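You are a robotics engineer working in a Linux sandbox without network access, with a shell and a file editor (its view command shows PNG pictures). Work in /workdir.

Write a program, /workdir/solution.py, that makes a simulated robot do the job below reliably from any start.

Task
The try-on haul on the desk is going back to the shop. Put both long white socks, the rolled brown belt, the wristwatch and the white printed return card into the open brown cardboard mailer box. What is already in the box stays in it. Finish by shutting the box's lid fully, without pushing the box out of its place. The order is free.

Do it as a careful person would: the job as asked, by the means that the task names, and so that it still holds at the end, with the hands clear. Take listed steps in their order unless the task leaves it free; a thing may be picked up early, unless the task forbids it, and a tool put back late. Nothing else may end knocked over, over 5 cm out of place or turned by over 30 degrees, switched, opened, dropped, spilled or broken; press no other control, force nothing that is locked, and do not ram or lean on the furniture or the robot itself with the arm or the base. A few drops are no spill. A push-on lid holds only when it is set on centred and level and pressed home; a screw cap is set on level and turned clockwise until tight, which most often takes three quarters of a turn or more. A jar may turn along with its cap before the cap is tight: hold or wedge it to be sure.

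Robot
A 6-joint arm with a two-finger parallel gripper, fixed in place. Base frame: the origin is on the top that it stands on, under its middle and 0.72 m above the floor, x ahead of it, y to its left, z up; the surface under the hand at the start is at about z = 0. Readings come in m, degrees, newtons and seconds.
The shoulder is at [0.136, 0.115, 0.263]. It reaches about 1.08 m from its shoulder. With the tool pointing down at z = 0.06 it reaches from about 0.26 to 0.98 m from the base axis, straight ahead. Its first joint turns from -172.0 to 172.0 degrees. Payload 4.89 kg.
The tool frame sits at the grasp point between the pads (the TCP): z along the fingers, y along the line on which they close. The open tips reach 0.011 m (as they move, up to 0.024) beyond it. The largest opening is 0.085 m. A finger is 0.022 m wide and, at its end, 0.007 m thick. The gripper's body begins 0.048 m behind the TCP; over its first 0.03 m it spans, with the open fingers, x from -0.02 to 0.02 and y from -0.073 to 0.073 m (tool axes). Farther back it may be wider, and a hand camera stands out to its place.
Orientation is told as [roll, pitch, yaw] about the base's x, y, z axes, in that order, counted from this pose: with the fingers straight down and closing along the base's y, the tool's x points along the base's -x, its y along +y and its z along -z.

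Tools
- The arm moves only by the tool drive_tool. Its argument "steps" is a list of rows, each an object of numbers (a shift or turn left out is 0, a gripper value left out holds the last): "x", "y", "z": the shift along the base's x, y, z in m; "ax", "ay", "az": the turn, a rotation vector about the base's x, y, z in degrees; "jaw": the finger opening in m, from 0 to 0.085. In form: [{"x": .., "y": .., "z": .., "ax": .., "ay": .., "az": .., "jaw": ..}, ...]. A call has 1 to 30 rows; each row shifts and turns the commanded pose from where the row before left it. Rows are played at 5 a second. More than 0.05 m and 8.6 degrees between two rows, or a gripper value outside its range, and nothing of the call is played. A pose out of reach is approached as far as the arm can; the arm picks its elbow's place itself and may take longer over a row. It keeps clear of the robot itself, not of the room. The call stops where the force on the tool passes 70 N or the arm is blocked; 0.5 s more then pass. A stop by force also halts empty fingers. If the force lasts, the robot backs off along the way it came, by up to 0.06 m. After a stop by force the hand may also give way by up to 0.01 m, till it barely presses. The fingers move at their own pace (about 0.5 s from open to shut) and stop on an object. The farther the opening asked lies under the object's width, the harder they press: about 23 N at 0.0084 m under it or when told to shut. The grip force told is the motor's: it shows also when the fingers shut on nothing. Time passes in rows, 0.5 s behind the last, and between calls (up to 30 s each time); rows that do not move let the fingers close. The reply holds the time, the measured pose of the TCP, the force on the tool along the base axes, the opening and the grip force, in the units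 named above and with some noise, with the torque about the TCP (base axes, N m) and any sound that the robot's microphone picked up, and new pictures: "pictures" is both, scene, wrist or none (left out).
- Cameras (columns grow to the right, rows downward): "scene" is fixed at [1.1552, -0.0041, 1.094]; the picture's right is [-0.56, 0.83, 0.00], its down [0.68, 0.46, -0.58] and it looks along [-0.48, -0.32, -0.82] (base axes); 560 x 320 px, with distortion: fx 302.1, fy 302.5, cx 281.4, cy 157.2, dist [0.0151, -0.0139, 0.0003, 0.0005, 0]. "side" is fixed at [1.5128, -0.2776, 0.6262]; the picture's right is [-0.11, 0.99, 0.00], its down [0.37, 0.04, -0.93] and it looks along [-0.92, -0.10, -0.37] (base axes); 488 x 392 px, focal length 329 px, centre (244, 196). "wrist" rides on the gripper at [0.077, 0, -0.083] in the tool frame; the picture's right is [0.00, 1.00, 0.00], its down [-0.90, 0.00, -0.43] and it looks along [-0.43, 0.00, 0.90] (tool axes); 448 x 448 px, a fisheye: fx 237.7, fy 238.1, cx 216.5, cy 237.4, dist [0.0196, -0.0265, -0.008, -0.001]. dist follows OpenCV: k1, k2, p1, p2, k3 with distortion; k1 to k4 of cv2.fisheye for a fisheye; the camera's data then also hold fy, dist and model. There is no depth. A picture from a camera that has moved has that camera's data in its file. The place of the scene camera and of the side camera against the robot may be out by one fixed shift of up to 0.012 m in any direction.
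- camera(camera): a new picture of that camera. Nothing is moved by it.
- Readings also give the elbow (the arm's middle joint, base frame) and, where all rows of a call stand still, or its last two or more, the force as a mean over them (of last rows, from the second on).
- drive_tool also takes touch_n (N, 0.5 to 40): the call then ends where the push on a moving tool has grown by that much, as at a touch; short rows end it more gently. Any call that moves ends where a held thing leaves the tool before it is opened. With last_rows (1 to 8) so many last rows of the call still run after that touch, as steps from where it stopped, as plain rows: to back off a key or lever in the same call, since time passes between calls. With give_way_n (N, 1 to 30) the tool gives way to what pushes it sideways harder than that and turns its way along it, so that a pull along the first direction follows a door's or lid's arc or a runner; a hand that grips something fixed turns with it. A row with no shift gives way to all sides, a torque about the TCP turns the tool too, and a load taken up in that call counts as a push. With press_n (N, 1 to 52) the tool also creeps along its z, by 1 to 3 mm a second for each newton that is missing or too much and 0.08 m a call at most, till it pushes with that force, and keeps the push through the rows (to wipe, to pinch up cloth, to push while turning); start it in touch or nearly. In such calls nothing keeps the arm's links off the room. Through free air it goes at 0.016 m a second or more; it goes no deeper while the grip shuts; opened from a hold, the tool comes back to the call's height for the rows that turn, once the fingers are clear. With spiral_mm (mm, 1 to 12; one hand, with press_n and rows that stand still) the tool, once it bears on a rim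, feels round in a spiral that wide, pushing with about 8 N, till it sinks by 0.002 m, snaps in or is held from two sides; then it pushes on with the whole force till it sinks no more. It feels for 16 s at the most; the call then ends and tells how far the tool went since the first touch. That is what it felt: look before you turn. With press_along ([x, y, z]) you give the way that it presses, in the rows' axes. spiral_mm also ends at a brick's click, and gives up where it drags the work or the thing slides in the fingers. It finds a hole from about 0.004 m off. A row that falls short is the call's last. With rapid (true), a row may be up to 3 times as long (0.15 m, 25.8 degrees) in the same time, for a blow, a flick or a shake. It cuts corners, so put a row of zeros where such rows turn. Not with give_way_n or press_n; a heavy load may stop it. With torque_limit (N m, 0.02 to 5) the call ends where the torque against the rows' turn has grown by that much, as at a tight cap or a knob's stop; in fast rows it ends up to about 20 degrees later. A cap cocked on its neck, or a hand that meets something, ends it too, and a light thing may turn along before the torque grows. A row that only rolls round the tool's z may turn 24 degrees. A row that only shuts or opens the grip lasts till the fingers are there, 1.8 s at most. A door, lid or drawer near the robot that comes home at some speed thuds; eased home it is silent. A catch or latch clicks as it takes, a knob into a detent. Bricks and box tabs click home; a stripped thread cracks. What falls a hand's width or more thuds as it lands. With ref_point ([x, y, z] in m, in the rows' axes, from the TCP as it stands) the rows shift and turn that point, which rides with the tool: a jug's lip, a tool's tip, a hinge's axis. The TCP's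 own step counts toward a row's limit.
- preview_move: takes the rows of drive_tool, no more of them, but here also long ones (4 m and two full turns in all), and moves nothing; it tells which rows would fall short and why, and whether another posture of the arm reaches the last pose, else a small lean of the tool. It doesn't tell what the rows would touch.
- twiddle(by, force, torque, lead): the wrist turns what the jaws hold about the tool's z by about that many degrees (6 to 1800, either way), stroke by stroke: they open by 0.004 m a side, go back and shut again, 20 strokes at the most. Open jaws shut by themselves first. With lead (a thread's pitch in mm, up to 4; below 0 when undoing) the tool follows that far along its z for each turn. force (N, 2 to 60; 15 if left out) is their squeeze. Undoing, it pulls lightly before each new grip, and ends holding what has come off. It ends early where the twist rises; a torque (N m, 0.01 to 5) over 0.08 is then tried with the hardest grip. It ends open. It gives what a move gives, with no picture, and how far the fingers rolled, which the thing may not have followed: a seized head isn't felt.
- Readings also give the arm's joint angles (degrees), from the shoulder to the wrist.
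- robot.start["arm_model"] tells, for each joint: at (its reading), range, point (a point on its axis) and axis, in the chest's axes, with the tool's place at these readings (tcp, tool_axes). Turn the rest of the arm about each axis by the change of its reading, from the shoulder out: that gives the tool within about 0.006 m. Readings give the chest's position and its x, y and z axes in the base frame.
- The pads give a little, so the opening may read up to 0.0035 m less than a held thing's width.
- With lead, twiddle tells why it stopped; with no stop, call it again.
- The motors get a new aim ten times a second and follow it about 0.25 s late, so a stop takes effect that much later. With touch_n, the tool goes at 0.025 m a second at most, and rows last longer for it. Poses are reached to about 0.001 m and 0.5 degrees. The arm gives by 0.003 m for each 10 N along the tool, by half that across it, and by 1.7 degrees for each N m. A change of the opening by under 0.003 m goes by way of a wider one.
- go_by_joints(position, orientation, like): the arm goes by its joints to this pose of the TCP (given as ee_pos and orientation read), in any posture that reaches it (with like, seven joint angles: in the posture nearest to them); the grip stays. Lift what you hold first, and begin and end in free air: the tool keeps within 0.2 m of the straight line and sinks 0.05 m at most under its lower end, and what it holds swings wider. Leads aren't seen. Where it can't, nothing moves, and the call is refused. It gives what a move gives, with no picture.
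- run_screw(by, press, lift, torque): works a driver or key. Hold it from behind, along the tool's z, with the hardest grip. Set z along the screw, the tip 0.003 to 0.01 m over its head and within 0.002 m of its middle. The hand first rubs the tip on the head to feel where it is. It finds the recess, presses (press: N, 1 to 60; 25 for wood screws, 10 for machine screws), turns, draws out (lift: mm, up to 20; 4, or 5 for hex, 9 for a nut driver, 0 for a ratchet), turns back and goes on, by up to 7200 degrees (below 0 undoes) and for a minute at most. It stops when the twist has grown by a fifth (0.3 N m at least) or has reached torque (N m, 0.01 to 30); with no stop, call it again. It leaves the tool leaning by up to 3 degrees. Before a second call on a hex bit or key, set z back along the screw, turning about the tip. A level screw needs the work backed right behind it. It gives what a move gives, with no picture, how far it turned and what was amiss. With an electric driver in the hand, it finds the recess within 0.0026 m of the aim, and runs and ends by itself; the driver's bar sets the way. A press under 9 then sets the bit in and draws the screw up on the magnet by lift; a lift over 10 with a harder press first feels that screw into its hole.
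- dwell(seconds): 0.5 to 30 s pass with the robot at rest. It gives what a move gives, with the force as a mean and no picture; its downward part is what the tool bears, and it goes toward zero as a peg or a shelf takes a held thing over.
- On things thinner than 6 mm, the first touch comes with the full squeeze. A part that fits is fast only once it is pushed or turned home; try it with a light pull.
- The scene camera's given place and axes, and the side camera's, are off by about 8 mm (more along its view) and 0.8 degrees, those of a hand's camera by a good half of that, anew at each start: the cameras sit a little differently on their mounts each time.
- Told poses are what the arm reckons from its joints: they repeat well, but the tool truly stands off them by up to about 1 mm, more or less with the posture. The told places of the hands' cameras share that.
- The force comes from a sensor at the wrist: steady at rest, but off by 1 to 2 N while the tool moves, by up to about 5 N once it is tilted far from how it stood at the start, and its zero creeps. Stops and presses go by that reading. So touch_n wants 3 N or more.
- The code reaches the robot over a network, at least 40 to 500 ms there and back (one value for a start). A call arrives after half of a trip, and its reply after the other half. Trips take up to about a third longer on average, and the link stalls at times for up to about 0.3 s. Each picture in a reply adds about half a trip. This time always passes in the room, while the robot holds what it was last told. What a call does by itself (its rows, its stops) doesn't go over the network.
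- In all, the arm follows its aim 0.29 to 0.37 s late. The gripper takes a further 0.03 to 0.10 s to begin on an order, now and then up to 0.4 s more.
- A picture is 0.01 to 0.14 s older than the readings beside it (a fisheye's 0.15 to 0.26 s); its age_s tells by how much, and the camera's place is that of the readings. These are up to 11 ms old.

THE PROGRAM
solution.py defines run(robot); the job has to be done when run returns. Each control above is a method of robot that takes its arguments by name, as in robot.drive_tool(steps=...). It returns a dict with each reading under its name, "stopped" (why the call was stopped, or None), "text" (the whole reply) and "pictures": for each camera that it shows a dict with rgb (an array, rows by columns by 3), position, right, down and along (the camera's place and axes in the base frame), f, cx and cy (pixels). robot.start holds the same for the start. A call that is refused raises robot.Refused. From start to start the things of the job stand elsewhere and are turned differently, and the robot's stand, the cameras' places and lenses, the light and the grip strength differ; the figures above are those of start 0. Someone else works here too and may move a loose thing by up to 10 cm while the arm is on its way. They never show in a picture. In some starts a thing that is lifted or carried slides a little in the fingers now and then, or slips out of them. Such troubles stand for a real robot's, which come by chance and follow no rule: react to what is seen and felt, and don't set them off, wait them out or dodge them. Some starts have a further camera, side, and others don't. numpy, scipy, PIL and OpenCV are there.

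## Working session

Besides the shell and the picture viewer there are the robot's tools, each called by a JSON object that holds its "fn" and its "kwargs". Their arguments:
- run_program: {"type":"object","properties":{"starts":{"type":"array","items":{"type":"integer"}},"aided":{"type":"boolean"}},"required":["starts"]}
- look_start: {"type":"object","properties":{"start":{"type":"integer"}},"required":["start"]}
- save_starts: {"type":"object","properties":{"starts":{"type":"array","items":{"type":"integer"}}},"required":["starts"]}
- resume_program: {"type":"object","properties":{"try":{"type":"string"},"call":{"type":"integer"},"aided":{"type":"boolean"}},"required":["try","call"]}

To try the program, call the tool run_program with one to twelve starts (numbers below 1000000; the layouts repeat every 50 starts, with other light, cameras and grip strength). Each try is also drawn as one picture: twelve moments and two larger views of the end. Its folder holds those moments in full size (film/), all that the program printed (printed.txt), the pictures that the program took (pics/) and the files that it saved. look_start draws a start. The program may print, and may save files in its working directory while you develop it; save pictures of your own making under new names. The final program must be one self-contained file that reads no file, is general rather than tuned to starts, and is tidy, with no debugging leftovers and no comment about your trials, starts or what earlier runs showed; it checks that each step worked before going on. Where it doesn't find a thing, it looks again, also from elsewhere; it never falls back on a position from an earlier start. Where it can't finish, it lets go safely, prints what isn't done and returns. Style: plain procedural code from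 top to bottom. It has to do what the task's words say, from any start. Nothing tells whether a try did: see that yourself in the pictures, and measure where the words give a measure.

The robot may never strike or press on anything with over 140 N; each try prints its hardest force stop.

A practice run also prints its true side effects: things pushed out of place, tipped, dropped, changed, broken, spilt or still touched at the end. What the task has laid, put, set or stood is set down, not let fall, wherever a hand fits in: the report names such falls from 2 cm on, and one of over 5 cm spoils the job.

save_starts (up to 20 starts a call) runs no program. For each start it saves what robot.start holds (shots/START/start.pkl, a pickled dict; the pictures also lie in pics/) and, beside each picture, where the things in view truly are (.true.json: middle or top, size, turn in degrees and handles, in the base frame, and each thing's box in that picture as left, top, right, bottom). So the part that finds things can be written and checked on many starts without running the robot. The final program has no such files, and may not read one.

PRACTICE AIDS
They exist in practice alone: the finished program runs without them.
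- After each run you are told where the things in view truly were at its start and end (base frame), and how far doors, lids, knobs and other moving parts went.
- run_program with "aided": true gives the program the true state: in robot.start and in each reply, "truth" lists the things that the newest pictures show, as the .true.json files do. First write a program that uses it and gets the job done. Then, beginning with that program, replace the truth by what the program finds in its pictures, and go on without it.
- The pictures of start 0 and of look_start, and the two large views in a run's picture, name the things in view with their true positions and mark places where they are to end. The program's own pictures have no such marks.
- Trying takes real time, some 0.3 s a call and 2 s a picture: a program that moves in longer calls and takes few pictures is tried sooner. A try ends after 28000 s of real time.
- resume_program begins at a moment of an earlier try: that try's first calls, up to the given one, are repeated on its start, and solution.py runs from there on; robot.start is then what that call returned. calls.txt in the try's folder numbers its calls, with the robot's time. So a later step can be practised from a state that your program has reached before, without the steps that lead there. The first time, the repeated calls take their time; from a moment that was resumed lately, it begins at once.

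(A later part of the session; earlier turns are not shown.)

{"fn": "run_program", "kwargs": {"starts": [57,107,50,51,52,53,54,56,58,59]}}

```text
start 57: the program ran to its end; ended at 364 s after 141 calls; force stops 0; side effects: none; picture: runs/026_start57/film.png
truly, at the start (base frame, m): white sock middle [0.327, 0.412, 0.008], its own corners (two of the hem, then the upper outer ends) [[0.194, 0.555, 0.01], [0.296, 0.34, 0.009], [0.502, 0.316, 0.01], [0.502, 0.378, 0.011]], the middle of its top edge [0.316, 0.437, 0.006], 100% lying open; mailer box middle [0.4, 0.78, 0.048], turned -90.0 degrees; white sock middle [0.29, 0.24, 0.01], its own corners (two of the hem, then the upper outer ends) [[0.164, 0.38, 0.01], [0.266, 0.165, 0.009], [0.363, 0.185, 0.032], [0.399, 0.228, 0.026]], the middle of its top edge [0.286, 0.262, 0.006], 96% lying open; rolled belt middle [0.115, 0.874, 0.019], turned 35.0 degrees; wristwatch middle [-0.037, 0.23, 0.014], turned 92.0 degrees; return card middle [0.555, 0.41, 0.0], its own corners [[0.514, 0.471, 0.0], [0.52, 0.344, 0.0], [0.596, 0.348, 0.0], [0.59, 0.475, 0.0]], 100% lying open; mailer lid middle [0.639, 0.78, 0.276], turned to 112.0 degrees (shut 0.0, open 112.0)
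truly, at the end (base frame, m): white sock middle [0.502, 0.776, 0.045], its own corners (two of the hem, then the upper outer ends) [[0.51, 0.871, 0.051], [0.447, 0.706, 0.029], [0.528, 0.857, 0.01], [0.557, 0.825, 0.007]], the middle of its top edge [0.529, 0.707, 0.059], 53% lying open; mailer box middle [0.4, 0.78, 0.048], turned -90.0 degrees; white sock middle [0.387, 0.774, 0.033], its own corners (two of the hem, then the upper outer ends) [[0.403, 0.849, 0.045], [0.322, 0.721, 0.026], [0.413, 0.846, 0.022], [0.457, 0.843, 0.029]], the middle of its top edge [0.404, 0.689, 0.041], 56% lying open; rolled belt middle [0.295, 0.689, 0.037], turned -81.0 degrees; wristwatch middle [0.289, 0.832, 0.029], turned 4.0 degrees; return card middle [0.403, 0.883, 0.035], its own corners [[0.442, 0.826, 0.06], [0.44, 0.942, 0.01], [0.364, 0.941, 0.011], [0.366, 0.824, 0.06]], 99% lying open; mailer lid middle [0.377, 0.78, 0.092], turned to -0.0 degrees (shut 0.0, open 112.0); navy shorts middle [0.403, 0.792, 0.013], its own corners (two of the hem, then the upper outer ends) [[0.299, 0.972, 0.006], [0.299, 0.963, 0.011], [0.289, 0.846, 0.013], [0.305, 0.845, 0.017]], the middle of its top edge [0.292, 0.655, 0.013], 29% lying open; parcel scale tare button middle [0.184, 1.08, 0.019], slid to -0.0 (shut 0.0, open 0.002)
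truly, parts that move: mailer lid turns from 0 (shut) to 112 (open) degrees: 112 at the start, -0 to 112 on the way, -0 at the end; wide desk drawer slides from 0 (shut) to 328 (open) mm: 0 at the start, 0 to 0 on the way, 0 at the end; parcel scale tare button slides from 0 (shut) to 2 (open) mm: -0 at the start, -0 to -0 on the way, -0 at the end; left middle desk drawer slides from 0 (shut) to 367 (open) mm: 0 at the start, 0 to 0 on the way, 0 at the end
the lid is shut

start 107: the program ran to its end; ended at 327 s after 142 calls; force stops 0; side effects: none; picture: runs/026_start107/film.png
truly, at the start (base frame, m): white sock middle [0.327, 0.412, 0.008], its own corners (two of the hem, then the upper outer ends) [[0.194, 0.555, 0.01], [0.296, 0.34, 0.009], [0.502, 0.316, 0.01], [0.502, 0.378, 0.011]], the middle of its top edge [0.316, 0.437, 0.006], 100% lying open; mailer box middle [0.4, 0.78, 0.048], turned -90.0 degrees; white sock middle [0.29, 0.24, 0.01], its own corners (two of the hem, then the upper outer ends) [[0.164, 0.38, 0.01], [0.266, 0.165, 0.009], [0.363, 0.185, 0.032], [0.399, 0.228, 0.026]], the middle of its top edge [0.286, 0.262, 0.006], 96% lying open; rolled belt middle [0.115, 0.874, 0.019], turned 35.0 degrees; wristwatch middle [-0.037, 0.23, 0.014], turned 92.0 degrees; return card middle [0.555, 0.41, 0.0], its own corners [[0.514, 0.471, 0.0], [0.52, 0.344, 0.0], [0.596, 0.348, 0.0], [0.59, 0.475, 0.0]], 100% lying open; mailer lid middle [0.639, 0.78, 0.276], turned to 112.0 degrees (shut 0.0, open 112.0)
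truly, at the end (base frame, m): white sock middle [0.507, 0.775, 0.041], its own corners (two of the hem, then the upper outer ends) [[0.508, 0.866, 0.053], [0.449, 0.703, 0.031], [0.525, 0.867, 0.01], [0.558, 0.835, 0.007]], the middle of its top edge [0.533, 0.706, 0.052], 54% lying open; mailer box middle [0.4, 0.78, 0.048], turned -90.0 degrees; white sock middle [0.391, 0.766, 0.035], its own corners (two of the hem, then the upper outer ends) [[0.407, 0.834, 0.05], [0.326, 0.714, 0.024], [0.409, 0.853, 0.022], [0.443, 0.832, 0.024]], the middle of its top edge [0.407, 0.686, 0.04], 54% lying open; rolled belt middle [0.289, 0.723, 0.036], turned 101.0 degrees; wristwatch middle [0.278, 0.812, 0.023], turned -62.0 degrees; return card middle [0.406, 0.9, 0.031], its own corners [[0.448, 0.844, 0.054], [0.44, 0.961, 0.005], [0.364, 0.956, 0.008], [0.372, 0.839, 0.056]], 100% lying open; mailer lid middle [0.378, 0.78, 0.092], turned to -0.0 degrees (shut 0.0, open 112.0); navy shorts middle [0.406, 0.789, 0.014], its own corners (two of the hem, then the upper outer ends) [[0.299, 0.966, 0.006], [0.299, 0.957, 0.011], [0.297, 0.84, 0.018], [0.307, 0.841, 0.022]], the middle of its top edge [0.292, 0.655, 0.014], 29% lying open
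truly, parts that move: mailer lid turns from 0 (shut) to 112 (open) degrees: 112 at the start, -0 to 112 on the way, -0 at the end; wide desk drawer slides from 0 (shut) to 328 (open) mm: 0 at the start, 0 to 0 on the way, 0 at the end; parcel scale tare button slides from 0 (shut) to 2 (open) mm: -0 at the start, -0 to -0 on the way, -0 at the end
the lid is shut

start 50: the program ran to its end; ended at 334 s after 137 calls; force stops 0; side effects: none; picture: runs/026_start50/film.png
truly, at the start (base frame, m): white sock middle [0.461, -0.327, 0.008], its own corners (two of the hem, then the upper outer ends) [[0.605, -0.194, 0.01], [0.39, -0.296, 0.009], [0.366, -0.502, 0.01], [0.428, -0.502, 0.011]], the middle of its top edge [0.487, -0.316, 0.006], 100% lying open; mailer box middle [0.83, -0.4, 0.048], turned 180.0 degrees; white sock middle [0.29, -0.29, 0.01], its own corners (two of the hem, then the upper outer ends) [[0.43, -0.164, 0.01], [0.215, -0.266, 0.009], [0.235, -0.363, 0.032], [0.278, -0.399, 0.026]], the middle of its top edge [0.312, -0.286, 0.006], 96% lying open; rolled belt middle [0.635, 0.021, 0.019], turned -90.0 degrees; wristwatch middle [0.522, -0.02, 0.014], turned 163.0 degrees; return card middle [0.46, -0.555, 0.0], its own corners [[0.521, -0.514, 0.0], [0.394, -0.521, 0.0], [0.398, -0.596, 0.0], [0.525, -0.59, 0.0]], 100% lying open; mailer lid middle [0.83, -0.639, 0.276], turned to 112.0 degrees (shut 0.0, open 112.0)
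truly, at the end (base frame, m): white sock middle [0.83, -0.512, 0.038], its own corners (two of the hem, then the upper outer ends) [[0.913, -0.541, 0.044], [0.767, -0.444, 0.031], [0.927, -0.527, 0.009], [0.897, -0.558, 0.006]], the middle of its top edge [0.754, -0.529, 0.048], 51% lying open; mailer box middle [0.83, -0.4, 0.048], turned 180.0 degrees; white sock middle [0.83, -0.383, 0.033], its own corners (two of the hem, then the upper outer ends) [[0.891, -0.409, 0.041], [0.772, -0.319, 0.026], [0.912, -0.411, 0.022], [0.917, -0.451, 0.032]], the middle of its top edge [0.745, -0.405, 0.04], 58% lying open; rolled belt middle [0.745, -0.296, 0.038], turned -171.0 degrees; wristwatch middle [0.885, -0.302, 0.034], turned -78.0 degrees; return card middle [0.94, -0.406, 0.035], its own corners [[0.882, -0.444, 0.061], [1.001, -0.444, 0.017], [0.998, -0.368, 0.01], [0.879, -0.369, 0.053]], 100% lying open; mailer lid middle [0.83, -0.378, 0.092], turned to -0.0 degrees (shut 0.0, open 112.0); tape measure middle [0.67, -0.26, 0.037], turned -180.0 degrees; navy shorts middle [0.844, -0.402, 0.014], its own corners (two of the hem, then the upper outer ends) [[1.024, -0.296, 0.006], [1.014, -0.295, 0.011], [0.896, -0.283, 0.014], [0.901, -0.288, 0.014]], the middle of its top edge [0.704, -0.293, 0.014], 29% lying open
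truly, parts that move: mailer lid turns from 0 (shut) to 112 (open) degrees: 112 at the start, -0 to 112 on the way, -0 at the end; parcel scale tare button slides from 0 (shut) to 2 (open) mm: -0 at the start, -0 to -0 on the way, -0 at the end
the lid is shut

start 51: the program ran to its end; ended at 339 s after 160 calls; force stops 0; side effects: none; picture: runs/026_start51/film.png
truly, at the start (base frame, m): white sock middle [0.327, 0.462, 0.008], its own corners (two of the hem, then the upper outer ends) [[0.194, 0.605, 0.01], [0.296, 0.39, 0.009], [0.502, 0.366, 0.01], [0.502, 0.428, 0.011]], the middle of its top edge [0.316, 0.487, 0.006], 100% lying open; mailer box middle [0.4, 0.83, 0.048], turned -90.0 degrees; white sock middle [0.29, 0.29, 0.01], its own corners (two of the hem, then the upper outer ends) [[0.164, 0.43, 0.01], [0.266, 0.215, 0.009], [0.363, 0.235, 0.032], [0.399, 0.278, 0.026]], the middle of its top edge [0.286, 0.312, 0.006], 96% lying open; rolled belt middle [0.064, 0.728, 0.019], turned -60.0 degrees; wristwatch middle [0.021, 0.572, 0.014], turned 79.0 degrees; return card middle [0.555, 0.46, 0.0], its own corners [[0.514, 0.521, 0.0], [0.52, 0.394, 0.0], [0.596, 0.398, 0.0], [0.59, 0.525, 0.0]], 100% lying open; mailer lid middle [0.639, 0.83, 0.276], turned to 112.0 degrees (shut 0.0, open 112.0)
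truly, at the end (base frame, m): white sock middle [0.508, 0.824, 0.04], its own corners (two of the hem, then the upper outer ends) [[0.518, 0.914, 0.048], [0.447, 0.755, 0.03], [0.531, 0.906, 0.007], [0.556, 0.878, 0.007]], the middle of its top edge [0.529, 0.755, 0.052], 54% lying open; mailer box middle [0.4, 0.83, 0.048], turned -90.0 degrees; white sock middle [0.395, 0.81, 0.038], its own corners (two of the hem, then the upper outer ends) [[0.403, 0.867, 0.058], [0.327, 0.767, 0.024], [0.436, 0.893, 0.028], [0.462, 0.877, 0.03]], the middle of its top edge [0.406, 0.732, 0.044], 54% lying open; rolled belt middle [0.289, 0.77, 0.036], turned 101.0 degrees; wristwatch middle [0.291, 0.865, 0.021], turned -161.0 degrees; return card middle [0.411, 0.942, 0.035], its own corners [[0.454, 0.884, 0.049], [0.442, 1.003, 0.006], [0.367, 1.001, 0.02], [0.379, 0.883, 0.066]], 98% lying open; mailer lid middle [0.378, 0.83, 0.092], turned to -0.0 degrees (shut 0.0, open 112.0); tape measure middle [0.26, 0.67, 0.037], turned -90.0 degrees; navy shorts middle [0.409, 0.838, 0.015], its own corners (two of the hem, then the upper outer ends) [[0.302, 1.013, 0.006], [0.304, 0.99, 0.023], [0.334, 0.873, 0.014], [0.319, 0.888, 0.032]], the middle of its top edge [0.293, 0.708, 0.013], 29% lying open
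truly, parts that move: mailer lid turns from 0 (shut) to 112 (open) degrees: 112 at the start, -0 to 112 on the way, -0 at the end; parcel scale tare button slides from 0 (shut) to 2 (open) mm: -0 at the start, -0 to -0 on the way, -0 at the end
the belt: the fingers do not hold it (opening 0.0000)
the lid is shut

start 52: the program ran to its end; ended at 291 s after 137 calls; force stops 0; side effects: none; picture: runs/026_start52/film.png
truly, at the start (base frame, m): white sock middle [0.327, 0.512, 0.008], its own corners (two of the hem, then the upper outer ends) [[0.194, 0.655, 0.01], [0.296, 0.44, 0.009], [0.502, 0.416, 0.01], [0.502, 0.478, 0.011]], the middle of its top edge [0.316, 0.537, 0.006], 100% lying open; mailer box middle [0.4, 0.88, 0.048], turned -90.0 degrees; white sock middle [0.29, 0.34, 0.01], its own corners (two of the hem, then the upper outer ends) [[0.164, 0.48, 0.01], [0.266, 0.265, 0.009], [0.363, 0.285, 0.032], [0.399, 0.328, 0.026]], the middle of its top edge [0.286, 0.362, 0.006], 96% lying open; rolled belt middle [0.112, 0.786, 0.019], turned -123.0 degrees; wristwatch middle [0.097, 0.57, 0.014], turned 94.0 degrees; return card middle [0.555, 0.51, 0.0], its own corners [[0.514, 0.571, 0.0], [0.52, 0.444, 0.0], [0.596, 0.448, 0.0], [0.59, 0.575, 0.0]], 100% lying open; mailer lid middle [0.639, 0.88, 0.276], turned to 112.0 degrees (shut 0.0, open 112.0)
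truly, at the end (base frame, m): white sock middle [0.508, 0.838, 0.04], its own corners (two of the hem, then the upper outer ends) [[0.541, 0.932, 0.015], [0.445, 0.769, 0.04], [0.531, 0.906, 0.01], [0.554, 0.868, 0.007]], the middle of its top edge [0.528, 0.776, 0.04], 47% lying open; mailer box middle [0.4, 0.88, 0.048], turned -90.0 degrees; white sock middle [0.387, 0.872, 0.033], its own corners (two of the hem, then the upper outer ends) [[0.386, 0.948, 0.035], [0.326, 0.824, 0.026], [0.42, 0.97, 0.024], [0.451, 0.95, 0.025]], the middle of its top edge [0.405, 0.791, 0.039], 61% lying open; rolled belt middle [0.293, 0.782, 0.036], turned -75.0 degrees; wristwatch middle [0.302, 0.936, 0.031], turned 131.0 degrees; return card middle [0.424, 0.991, 0.034], its own corners [[0.476, 0.942, 0.055], [0.447, 1.055, 0.004], [0.373, 1.04, 0.013], [0.402, 0.928, 0.066]], 99% lying open; mailer lid middle [0.378, 0.88, 0.092], turned to -0.0 degrees (shut 0.0, open 112.0); navy shorts middle [0.402, 0.887, 0.013], its own corners (two of the hem, then the upper outer ends) [[0.301, 1.068, 0.006], [0.3, 1.058, 0.011], [0.283, 0.935, 0.014], [0.288, 0.929, 0.017]], the middle of its top edge [0.289, 0.754, 0.011], 30% lying open
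truly, parts that move: mailer lid turns from 0 (shut) to 112 (open) degrees: 112 at the start, -0 to 112 on the way, -0 at the end; wide desk drawer slides from 0 (shut) to 328 (open) mm: 0 at the start, 0 to 0 on the way, 0 at the end; chair-side left top drawer slides from 0 (shut) to 226 (open) mm: 0 at the start, 0 to 0 on the way, 0 at the end; parcel scale tare button slides from 0 (shut) to 2 (open) mm: -0 at the start, -0 to -0 on the way, -0 at the end
the lid is shut

start 53: the program ran to its end; ended at 290 s after 143 calls; force stops 0; side effects: none; picture: runs/026_start53/film.png
truly, at the start (base frame, m): white sock middle [0.593, 0.131, 0.008], its own corners (two of the hem, then the upper outer ends) [[0.6, 0.326, 0.01], [0.521, 0.102, 0.009], [0.649, -0.061, 0.01], [0.693, -0.016, 0.011]], the middle of its top edge [0.603, 0.157, 0.006], 100% lying open; mailer box middle [0.905, 0.34, 0.048], turned -135.0 degrees; white sock middle [0.445, 0.035, 0.01], its own corners (two of the hem, then the upper outer ends) [[0.455, 0.223, 0.01], [0.376, -0.001, 0.009], [0.459, -0.055, 0.032], [0.514, -0.051, 0.026]], the middle of its top edge [0.458, 0.054, 0.006], 96% lying open; rolled belt middle [0.567, 0.637, 0.019], turned 53.0 degrees; wristwatch middle [0.477, 0.324, 0.014], turned -115.0 degrees; return card middle [0.753, -0.032, 0.0], its own corners [[0.767, 0.041, 0.0], [0.682, -0.053, 0.0], [0.739, -0.104, 0.0], [0.824, -0.01, 0.0]], 100% lying open; mailer lid middle [1.074, 0.171, 0.276], turned to 112.0 degrees (shut 0.0, open 112.0)
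truly, at the end (base frame, m): white sock middle [0.981, 0.245, 0.035], its own corners (two of the hem, then the upper outer ends) [[1.068, 0.293, 0.016], [0.883, 0.243, 0.042], [1.041, 0.286, 0.011], [1.036, 0.253, 0.007]], the middle of its top edge [0.952, 0.187, 0.036], 47% lying open; mailer box middle [0.905, 0.34, 0.048], turned -135.0 degrees; white sock middle [0.904, 0.327, 0.036], its own corners (two of the hem, then the upper outer ends) [[0.963, 0.39, 0.039], [0.816, 0.318, 0.023], [0.993, 0.364, 0.025], [1.007, 0.331, 0.041]], the middle of its top edge [0.874, 0.261, 0.044], 58% lying open; rolled belt middle [0.779, 0.34, 0.035], turned -114.0 degrees; wristwatch middle [0.865, 0.435, 0.032], turned -103.0 degrees; return card middle [0.998, 0.394, 0.036], its own corners [[0.99, 0.325, 0.062], [1.064, 0.414, 0.009], [1.006, 0.463, 0.011], [0.932, 0.375, 0.063]], 98% lying open; mailer lid middle [0.889, 0.356, 0.092], turned to -0.0 degrees (shut 0.0, open 112.0); tape measure middle [0.693, 0.326, 0.037], turned -135.0 degrees; navy shorts middle [0.917, 0.344, 0.014], its own corners (two of the hem, then the upper outer ends) [[0.971, 0.543, 0.006], [0.964, 0.536, 0.011], [0.878, 0.46, 0.013], [0.891, 0.449, 0.018]], the middle of its top edge [0.741, 0.33, 0.009], 29% lying open; parcel scale tare button middle [0.964, 0.704, 0.019], slid to -0.0 (shut 0.0, open 0.002)
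truly, parts that move: mailer lid turns from 0 (shut) to 112 (open) degrees: 112 at the start, -0 to 112 on the way, -0 at the end; parcel scale tare button slides from 0 (shut) to 2 (open) mm: -0 at the start, -0 to -0 on the way, -0 at the end
the lid is shut

start 54: the program ran to its end; ended at 292 s after 137 calls; force stops 0; side effects: none; picture: runs/026_start54/film.png
truly, at the start (base frame, m): white sock middle [0.522, 0.06, 0.008], its own corners (two of the hem, then the upper outer ends) [[0.529, 0.255, 0.01], [0.45, 0.031, 0.009], [0.578, -0.131, 0.01], [0.622, -0.087, 0.011]], the middle of its top edge [0.532, 0.086, 0.006], 100% lying open; mailer box middle [0.834, 0.269, 0.048], turned -135.0 degrees; white sock middle [0.374, -0.035, 0.01], its own corners (two of the hem, then the upper outer ends) [[0.385, 0.153, 0.01], [0.305, -0.071, 0.009], [0.388, -0.125, 0.032], [0.443, -0.121, 0.026]], the middle of its top edge [0.388, -0.017, 0.006], 96% lying open; rolled belt middle [0.287, 0.338, 0.019], turned 52.0 degrees; wristwatch middle [0.396, 0.24, 0.014], turned 18.0 degrees; return card middle [0.682, -0.102, 0.0], its own corners [[0.697, -0.03, 0.0], [0.612, -0.124, 0.0], [0.668, -0.175, 0.0], [0.753, -0.081, 0.0]], 100% lying open; mailer lid middle [1.003, 0.1, 0.276], turned to 112.0 degrees (shut 0.0, open 112.0)
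truly, at the end (base frame, m): white sock middle [0.919, 0.195, 0.039], its own corners (two of the hem, then the upper outer ends) [[1.002, 0.224, 0.006], [0.87, 0.228, 0.044], [0.86, 0.21, 0.03], [0.9, 0.17, 0.027]], the middle of its top edge [0.947, 0.175, 0.029], 55% lying open; mailer box middle [0.834, 0.269, 0.048], turned -135.0 degrees; white sock middle [0.831, 0.262, 0.034], its own corners (two of the hem, then the upper outer ends) [[0.89, 0.316, 0.033], [0.746, 0.268, 0.027], [0.921, 0.285, 0.025], [0.941, 0.262, 0.049]], the middle of its top edge [0.788, 0.19, 0.043], 57% lying open; rolled belt middle [0.697, 0.279, 0.033], turned -121.0 degrees; wristwatch middle [0.8, 0.362, 0.034], turned 166.0 degrees; return card middle [0.904, 0.347, 0.029], its own corners [[0.884, 0.279, 0.051], [0.974, 0.358, 0.01], [0.924, 0.415, 0.01], [0.833, 0.336, 0.048]], 100% lying open; mailer lid middle [0.818, 0.285, 0.092], turned to -0.0 degrees (shut 0.0, open 112.0); navy shorts middle [0.843, 0.274, 0.013], its own corners (two of the hem, then the upper outer ends) [[0.894, 0.476, 0.006], [0.886, 0.469, 0.011], [0.795, 0.393, 0.015], [0.797, 0.392, 0.02]], the middle of its top edge [0.668, 0.257, 0.008], 29% lying open
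truly, parts that move: mailer lid turns from 0 (shut) to 112 (open) degrees: 112 at the start, -0 to 112 on the way, -0 at the end; wide desk drawer slides from 0 (shut) to 328 (open) mm: 0 at the start, 0 to 0 on the way, 0 at the end
the lid is shut

start 56: the program ran to its end; ended at 306 s after 137 calls; force stops 0; side effects: none; picture: runs/026_start56/film.png
truly, at the start (base frame, m): white sock middle [0.558, 0.095, 0.008], its own corners (two of the hem, then the upper outer ends) [[0.565, 0.291, 0.01], [0.485, 0.067, 0.009], [0.613, -0.096, 0.01], [0.657, -0.052, 0.011]], the middle of its top edge [0.568, 0.121, 0.006], 100% lying open; mailer box middle [0.87, 0.304, 0.048], turned -135.0 degrees; white sock middle [0.41, 0.0, 0.01], its own corners (two of the hem, then the upper outer ends) [[0.42, 0.188, 0.01], [0.341, -0.036, 0.009], [0.423, -0.09, 0.032], [0.479, -0.086, 0.026]], the middle of its top edge [0.423, 0.019, 0.006], 96% lying open; rolled belt middle [0.59, 0.5, 0.019], turned 50.0 degrees; wristwatch middle [0.321, 0.371, 0.014], turned 92.0 degrees; return card middle [0.718, -0.067, 0.0], its own corners [[0.732, 0.006, 0.0], [0.647, -0.089, 0.0], [0.703, -0.14, 0.0], [0.788, -0.045, 0.0]], 100% lying open; mailer lid middle [1.039, 0.135, 0.276], turned to 112.0 degrees (shut 0.0, open 112.0)
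truly, at the end (base frame, m): white sock middle [0.948, 0.223, 0.037], its own corners (two of the hem, then the upper outer ends) [[1.031, 0.27, 0.046], [0.853, 0.222, 0.033], [1.022, 0.275, 0.009], [1.018, 0.229, 0.006]], the middle of its top edge [0.912, 0.16, 0.044], 50% lying open; mailer box middle [0.87, 0.304, 0.048], turned -135.0 degrees; white sock middle [0.859, 0.315, 0.033], its own corners (two of the hem, then the upper outer ends) [[0.916, 0.367, 0.041], [0.775, 0.318, 0.026], [0.937, 0.346, 0.022], [0.965, 0.316, 0.031]], the middle of its top edge [0.817, 0.24, 0.042], 56% lying open; rolled belt middle [0.733, 0.318, 0.036], turned -120.0 degrees; wristwatch middle [0.858, 0.429, 0.029], turned 157.0 degrees; return card middle [0.958, 0.366, 0.036], its own corners [[0.95, 0.297, 0.061], [1.024, 0.387, 0.009], [0.965, 0.436, 0.011], [0.891, 0.346, 0.062]], 99% lying open; mailer lid middle [0.854, 0.32, 0.092], turned to -0.0 degrees (shut 0.0, open 112.0); navy shorts middle [0.88, 0.312, 0.014], its own corners (two of the hem, then the upper outer ends) [[0.934, 0.514, 0.006], [0.927, 0.508, 0.011], [0.834, 0.433, 0.014], [0.842, 0.434, 0.014]], the middle of its top edge [0.705, 0.292, 0.013], 30% lying open
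truly, parts that move: mailer lid turns from 0 (shut) to 112 (open) degrees: 112 at the start, -0 to 112 on the way, -0 at the end; wide desk drawer slides from 0 (shut) to 328 (open) mm: 0 at the start, 0 to 0 on the way, 0 at the end; parcel scale tare button slides from 0 (shut) to 2 (open) mm: -0 at the start, -0 to -0 on the way, -0 at the end; left top desk drawer slides from 0 (shut) to 367 (open) mm: 0 at the start, 0 to 0 on the way, 0 at the end; left middle desk drawer slides from 0 (shut) to 367 (open) mm: 0 at the start, 0 to 0 on the way, 0 at the end
the lid is shut

start 58: the program ran to its end; ended at 319 s after 137 calls; force stops 0; side effects: none; picture: runs/026_start58/film.png
truly, at the start (base frame, m): white sock middle [0.522, 0.06, 0.008], its own corners (two of the hem, then the upper outer ends) [[0.529, 0.255, 0.01], [0.45, 0.031, 0.009], [0.578, -0.131, 0.01], [0.622, -0.087, 0.011]], the middle of its top edge [0.532, 0.086, 0.006], 100% lying open; mailer box middle [0.834, 0.269, 0.048], turned -135.0 degrees; white sock middle [0.374, -0.035, 0.01], its own corners (two of the hem, then the upper outer ends) [[0.385, 0.153, 0.01], [0.305, -0.071, 0.009], [0.388, -0.125, 0.032], [0.443, -0.121, 0.026]], the middle of its top edge [0.388, -0.017, 0.006], 96% lying open; rolled belt middle [0.542, 0.509, 0.019], turned -109.0 degrees; wristwatch middle [0.261, 0.352, 0.014], turned -170.0 degrees; return card middle [0.682, -0.102, 0.0], its own corners [[0.697, -0.03, 0.0], [0.612, -0.124, 0.0], [0.668, -0.175, 0.0], [0.753, -0.081, 0.0]], 100% lying open; mailer lid middle [1.003, 0.1, 0.276], turned to 112.0 degrees (shut 0.0, open 112.0)
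truly, at the end (base frame, m): white sock middle [0.909, 0.187, 0.037], its own corners (two of the hem, then the upper outer ends) [[0.976, 0.24, 0.05], [0.825, 0.191, 0.03], [0.975, 0.234, 0.007], [0.977, 0.188, 0.007]], the middle of its top edge [0.87, 0.119, 0.047], 51% lying open; mailer box middle [0.834, 0.269, 0.048], turned -135.0 degrees; white sock middle [0.822, 0.279, 0.033], its own corners (two of the hem, then the upper outer ends) [[0.884, 0.327, 0.043], [0.739, 0.288, 0.024], [0.916, 0.299, 0.024], [0.932, 0.271, 0.041]], the middle of its top edge [0.774, 0.208, 0.043], 56% lying open; rolled belt middle [0.695, 0.273, 0.039], turned -94.0 degrees; wristwatch middle [0.808, 0.383, 0.032], turned -15.0 degrees; return card middle [0.927, 0.34, 0.033], its own corners [[0.921, 0.27, 0.058], [0.992, 0.363, 0.008], [0.933, 0.41, 0.01], [0.861, 0.317, 0.058]], 98% lying open; mailer lid middle [0.818, 0.285, 0.092], turned to -0.0 degrees (shut 0.0, open 112.0); navy shorts middle [0.845, 0.278, 0.014], its own corners (two of the hem, then the upper outer ends) [[0.897, 0.481, 0.006], [0.889, 0.474, 0.011], [0.795, 0.395, 0.013], [0.8, 0.396, 0.013]], the middle of its top edge [0.671, 0.255, 0.015], 29% lying open
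truly, parts that move: mailer lid turns from 0 (shut) to 112 (open) degrees: 112 at the start, -0 to 112 on the way, -0 at the end; wide desk drawer slides from 0 (shut) to 328 (open) mm: 0 at the start, 0 to 0 on the way, 0 at the end; left top desk drawer slides from 0 (shut) to 367 (open) mm: 0 at the start, 0 to 0 on the way, 0 at the end; parcel scale tare button slides from 0 (shut) to 2 (open) mm: -0 at the start, -0 to -0 on the way, -0 at the end; left middle desk drawer slides from 0 (shut) to 367 (open) mm: 0 at the start, 0 to 0 on the way, 0 at the end
the lid is shut

start 59: the program ran to its end; ended at 394 s after 158 calls; force stops 0; side effects: none; picture: runs/026_start59/film.png
truly, at the start (base frame, m): white sock middle [0.522, 0.06, 0.008], its own corners (two of the hem, then the upper outer ends) [[0.529, 0.255, 0.01], [0.45, 0.031, 0.009], [0.578, -0.131, 0.01], [0.622, -0.087, 0.011]], the middle of its top edge [0.532, 0.086, 0.006], 100% lying open; mailer box middle [0.834, 0.269, 0.048], turned -135.0 degrees; white sock middle [0.374, -0.035, 0.01], its own corners (two of the hem, then the upper outer ends) [[0.385, 0.153, 0.01], [0.305, -0.071, 0.009], [0.388, -0.125, 0.032], [0.443, -0.121, 0.026]], the middle of its top edge [0.388, -0.017, 0.006], 96% lying open; rolled belt middle [0.453, 0.547, 0.019], turned 63.0 degrees; wristwatch middle [0.266, 0.326, 0.014], turned 59.0 degrees; return card middle [0.682, -0.102, 0.0], its own corners [[0.697, -0.03, 0.0], [0.612, -0.124, 0.0], [0.668, -0.175, 0.0], [0.753, -0.081, 0.0]], 100% lying open; mailer lid middle [1.003, 0.1, 0.276], turned to 112.0 degrees (shut 0.0, open 112.0)
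truly, at the end (base frame, m): white sock middle [0.91, 0.196, 0.039], its own corners (two of the hem, then the upper outer ends) [[0.986, 0.245, 0.05], [0.819, 0.202, 0.031], [0.975, 0.232, 0.007], [0.984, 0.192, 0.007]], the middle of its top edge [0.869, 0.132, 0.046], 51% lying open; mailer box middle [0.835, 0.269, 0.048], turned -135.0 degrees; white sock middle [0.828, 0.28, 0.034], its own corners (two of the hem, then the upper outer ends) [[0.884, 0.328, 0.043], [0.748, 0.291, 0.023], [0.899, 0.309, 0.022], [0.921, 0.272, 0.03]], the middle of its top edge [0.782, 0.204, 0.036], 56% lying open; rolled belt middle [0.73, 0.316, 0.038], turned 81.0 degrees; wristwatch middle [0.795, 0.354, 0.035], turned 163.0 degrees; return card middle [0.921, 0.346, 0.034], its own corners [[0.904, 0.279, 0.06], [0.99, 0.358, 0.01], [0.939, 0.414, 0.01], [0.852, 0.335, 0.057]], 99% lying open; mailer lid middle [0.819, 0.285, 0.092], turned to -0.0 degrees (shut 0.0, open 112.0); navy shorts middle [0.85, 0.287, 0.013], its own corners (two of the hem, then the upper outer ends) [[0.902, 0.476, 0.006], [0.903, 0.475, 0.009], [0.813, 0.41, 0.018], [0.825, 0.413, 0.02]], the middle of its top edge [0.677, 0.283, 0.011], 29% lying open; parcel scale tare button middle [0.894, 0.634, 0.019], slid to -0.0 (shut 0.0, open 0.002)
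truly, parts that move: mailer lid turns from 0 (shut) to 112 (open) degrees: 112 at the start, -0 to 112 on the way, -0 at the end; wide desk drawer slides from 0 (shut) to 328 (open) mm: 0 at the start, 0 to 0 on the way, 0 at the end; parcel scale tare button slides from 0 (shut) to 2 (open) mm: -0 at the start, -0 to -0 on the way, -0 at the end; left top desk drawer slides from 0 (shut) to 367 (open) mm: 0 at the start, 0 to 0 on the way, 0 at the end
the belt: the fingers do not hold it (opening 0.0000)
the lid is shut
```

```bash
cd /workdir; for s in 026_start51 026_start59 023_start69; do echo == $s; grep -n "take:\|carry_to_wall\|pack_rigid:1" runs/$s/log.txt | cut -c1-125 | sed -n 2,6p; done; python3 - <<'E'
import glob,re,numpy as np,collections
M=collections.defaultdict(lambda:(0,''))
for f in glob.glob('/workdir/runs/02[236]*/log.txt'):
    for l in open(f):
        m=re.search(r"F \[(.*?)\] w \S+ \['(\w+):\d+', '(\w+|<module>)",l)
        if m:
            F=np.linalg.norm(eval(m[1])); k=m[2]+'<'+m[3]
            if F>M[k][0]: M[k]=(F,f.split('/')[-2])
for k,v in sorted(M.items(),key=lambda x:-x[1][0])[:8]: print(k,round(v[0],1),v[1])
E
```

```text
== 026_start51
68:#51 106.2 [-0.139  0.315  0.029] tilt 0 F [-0.5, -0.1, 0.7] w 0.0368 ['take:1069', 'pack_rigid:1098'] 
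69:#52 108.6 [-0.139  0.315  0.029] tilt 0 F [-0.7, 0.7, 0.9] w 0.0032 ['close_fingers:944', 'take:1070'] 
70:#53 110.7 [-0.138  0.235  0.079] tilt 0 F [-0.3, 0.2, 0.4] w 0.0 ['carry_to_wall:1083', 'pack_rigid:1099'] 
91:#70 140.3 [-0.139  0.273  0.074] tilt 8 F [-0.1, -0.1, 0.9] w 0.0357 ['take:1068', 'pack_rigid:1098'] 
92:#71 143.1 [-0.142  0.267  0.03 ] tilt 8 F [-0.1, 0.1, 0.0] w 0.0357 ['take:1069', 'pack_rigid:1098'] 
== 026_start59
68:#51 123.8 [-0.024  0.48   0.028] tilt 0 F [0.0, -0.3, 0.0] w 0.0364 ['take:1069', 'pack_rigid:1098'] 
69:#52 126.5 [-0.024  0.48   0.028] tilt 0 F [-0.3, -0.5, 0.8] w 0.0036 ['close_fingers:944', 'take:1070'] 
70:#53 129.9 [-0.024  0.3    0.078] tilt 0 F [0.0, 0.2, 0.7] w 0.0 ['carry_to_wall:1083', 'pack_rigid:1099'] 
91:#70 166.3 [-0.015  0.349  0.075] tilt 8 F [0.0, 0.5, 1.2] w 0.0364 ['take:1068', 'pack_rigid:1098'] 
92:#71 169.4 [-0.01   0.353  0.028] tilt 8 F [-0.1, 0.1, 0.8] w 0.0364 ['take:1069', 'pack_rigid:1098'] 
== 023_start69
68:#51 112.8 [0.057 0.411 0.029] tilt 8 F [0.6, -0.9, -0.2] w 0.0357 ['take:1060', 'pack_rigid:1088'] 
69:#52 114.9 [0.057 0.411 0.029] tilt 8 F [1.1, -0.8, 0.8] w 0.0041 ['close_fingers:935', 'take:1061'] 
70:#53 118.1 [0.057 0.27  0.079] tilt 8 F [0.0, -1.1, -0.4] w 0.0 ['carry_to_wall:1074', 'pack_rigid:1089'] stopped in row 10
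91:#70 149.9 [0.05  0.336 0.074] tilt 8 F [0.7, -0.6, 0.1] w 0.0365 ['take:1059', 'pack_rigid:1088'] 
92:#71 152.7 [0.045 0.332 0.029] tilt 8 F [0.8, -0.2, 0.0] w 0.0365 ['take:1060', 'pack_rigid:1088'] 
close_fingers<take 24.5 023_start64
pinch_cloth<pack_sock 16.6 023_start69
pack_card<pack 11.6 022_start36
travel<pack_card 11.1 022_start36
close_fingers<pack_card 10.9 022_start36
slide<slide_card 8.6 022_start21
let_lid_down<shut_lid 7.7 022_start36
travel<let_lid_down 7.1 022_start36
```

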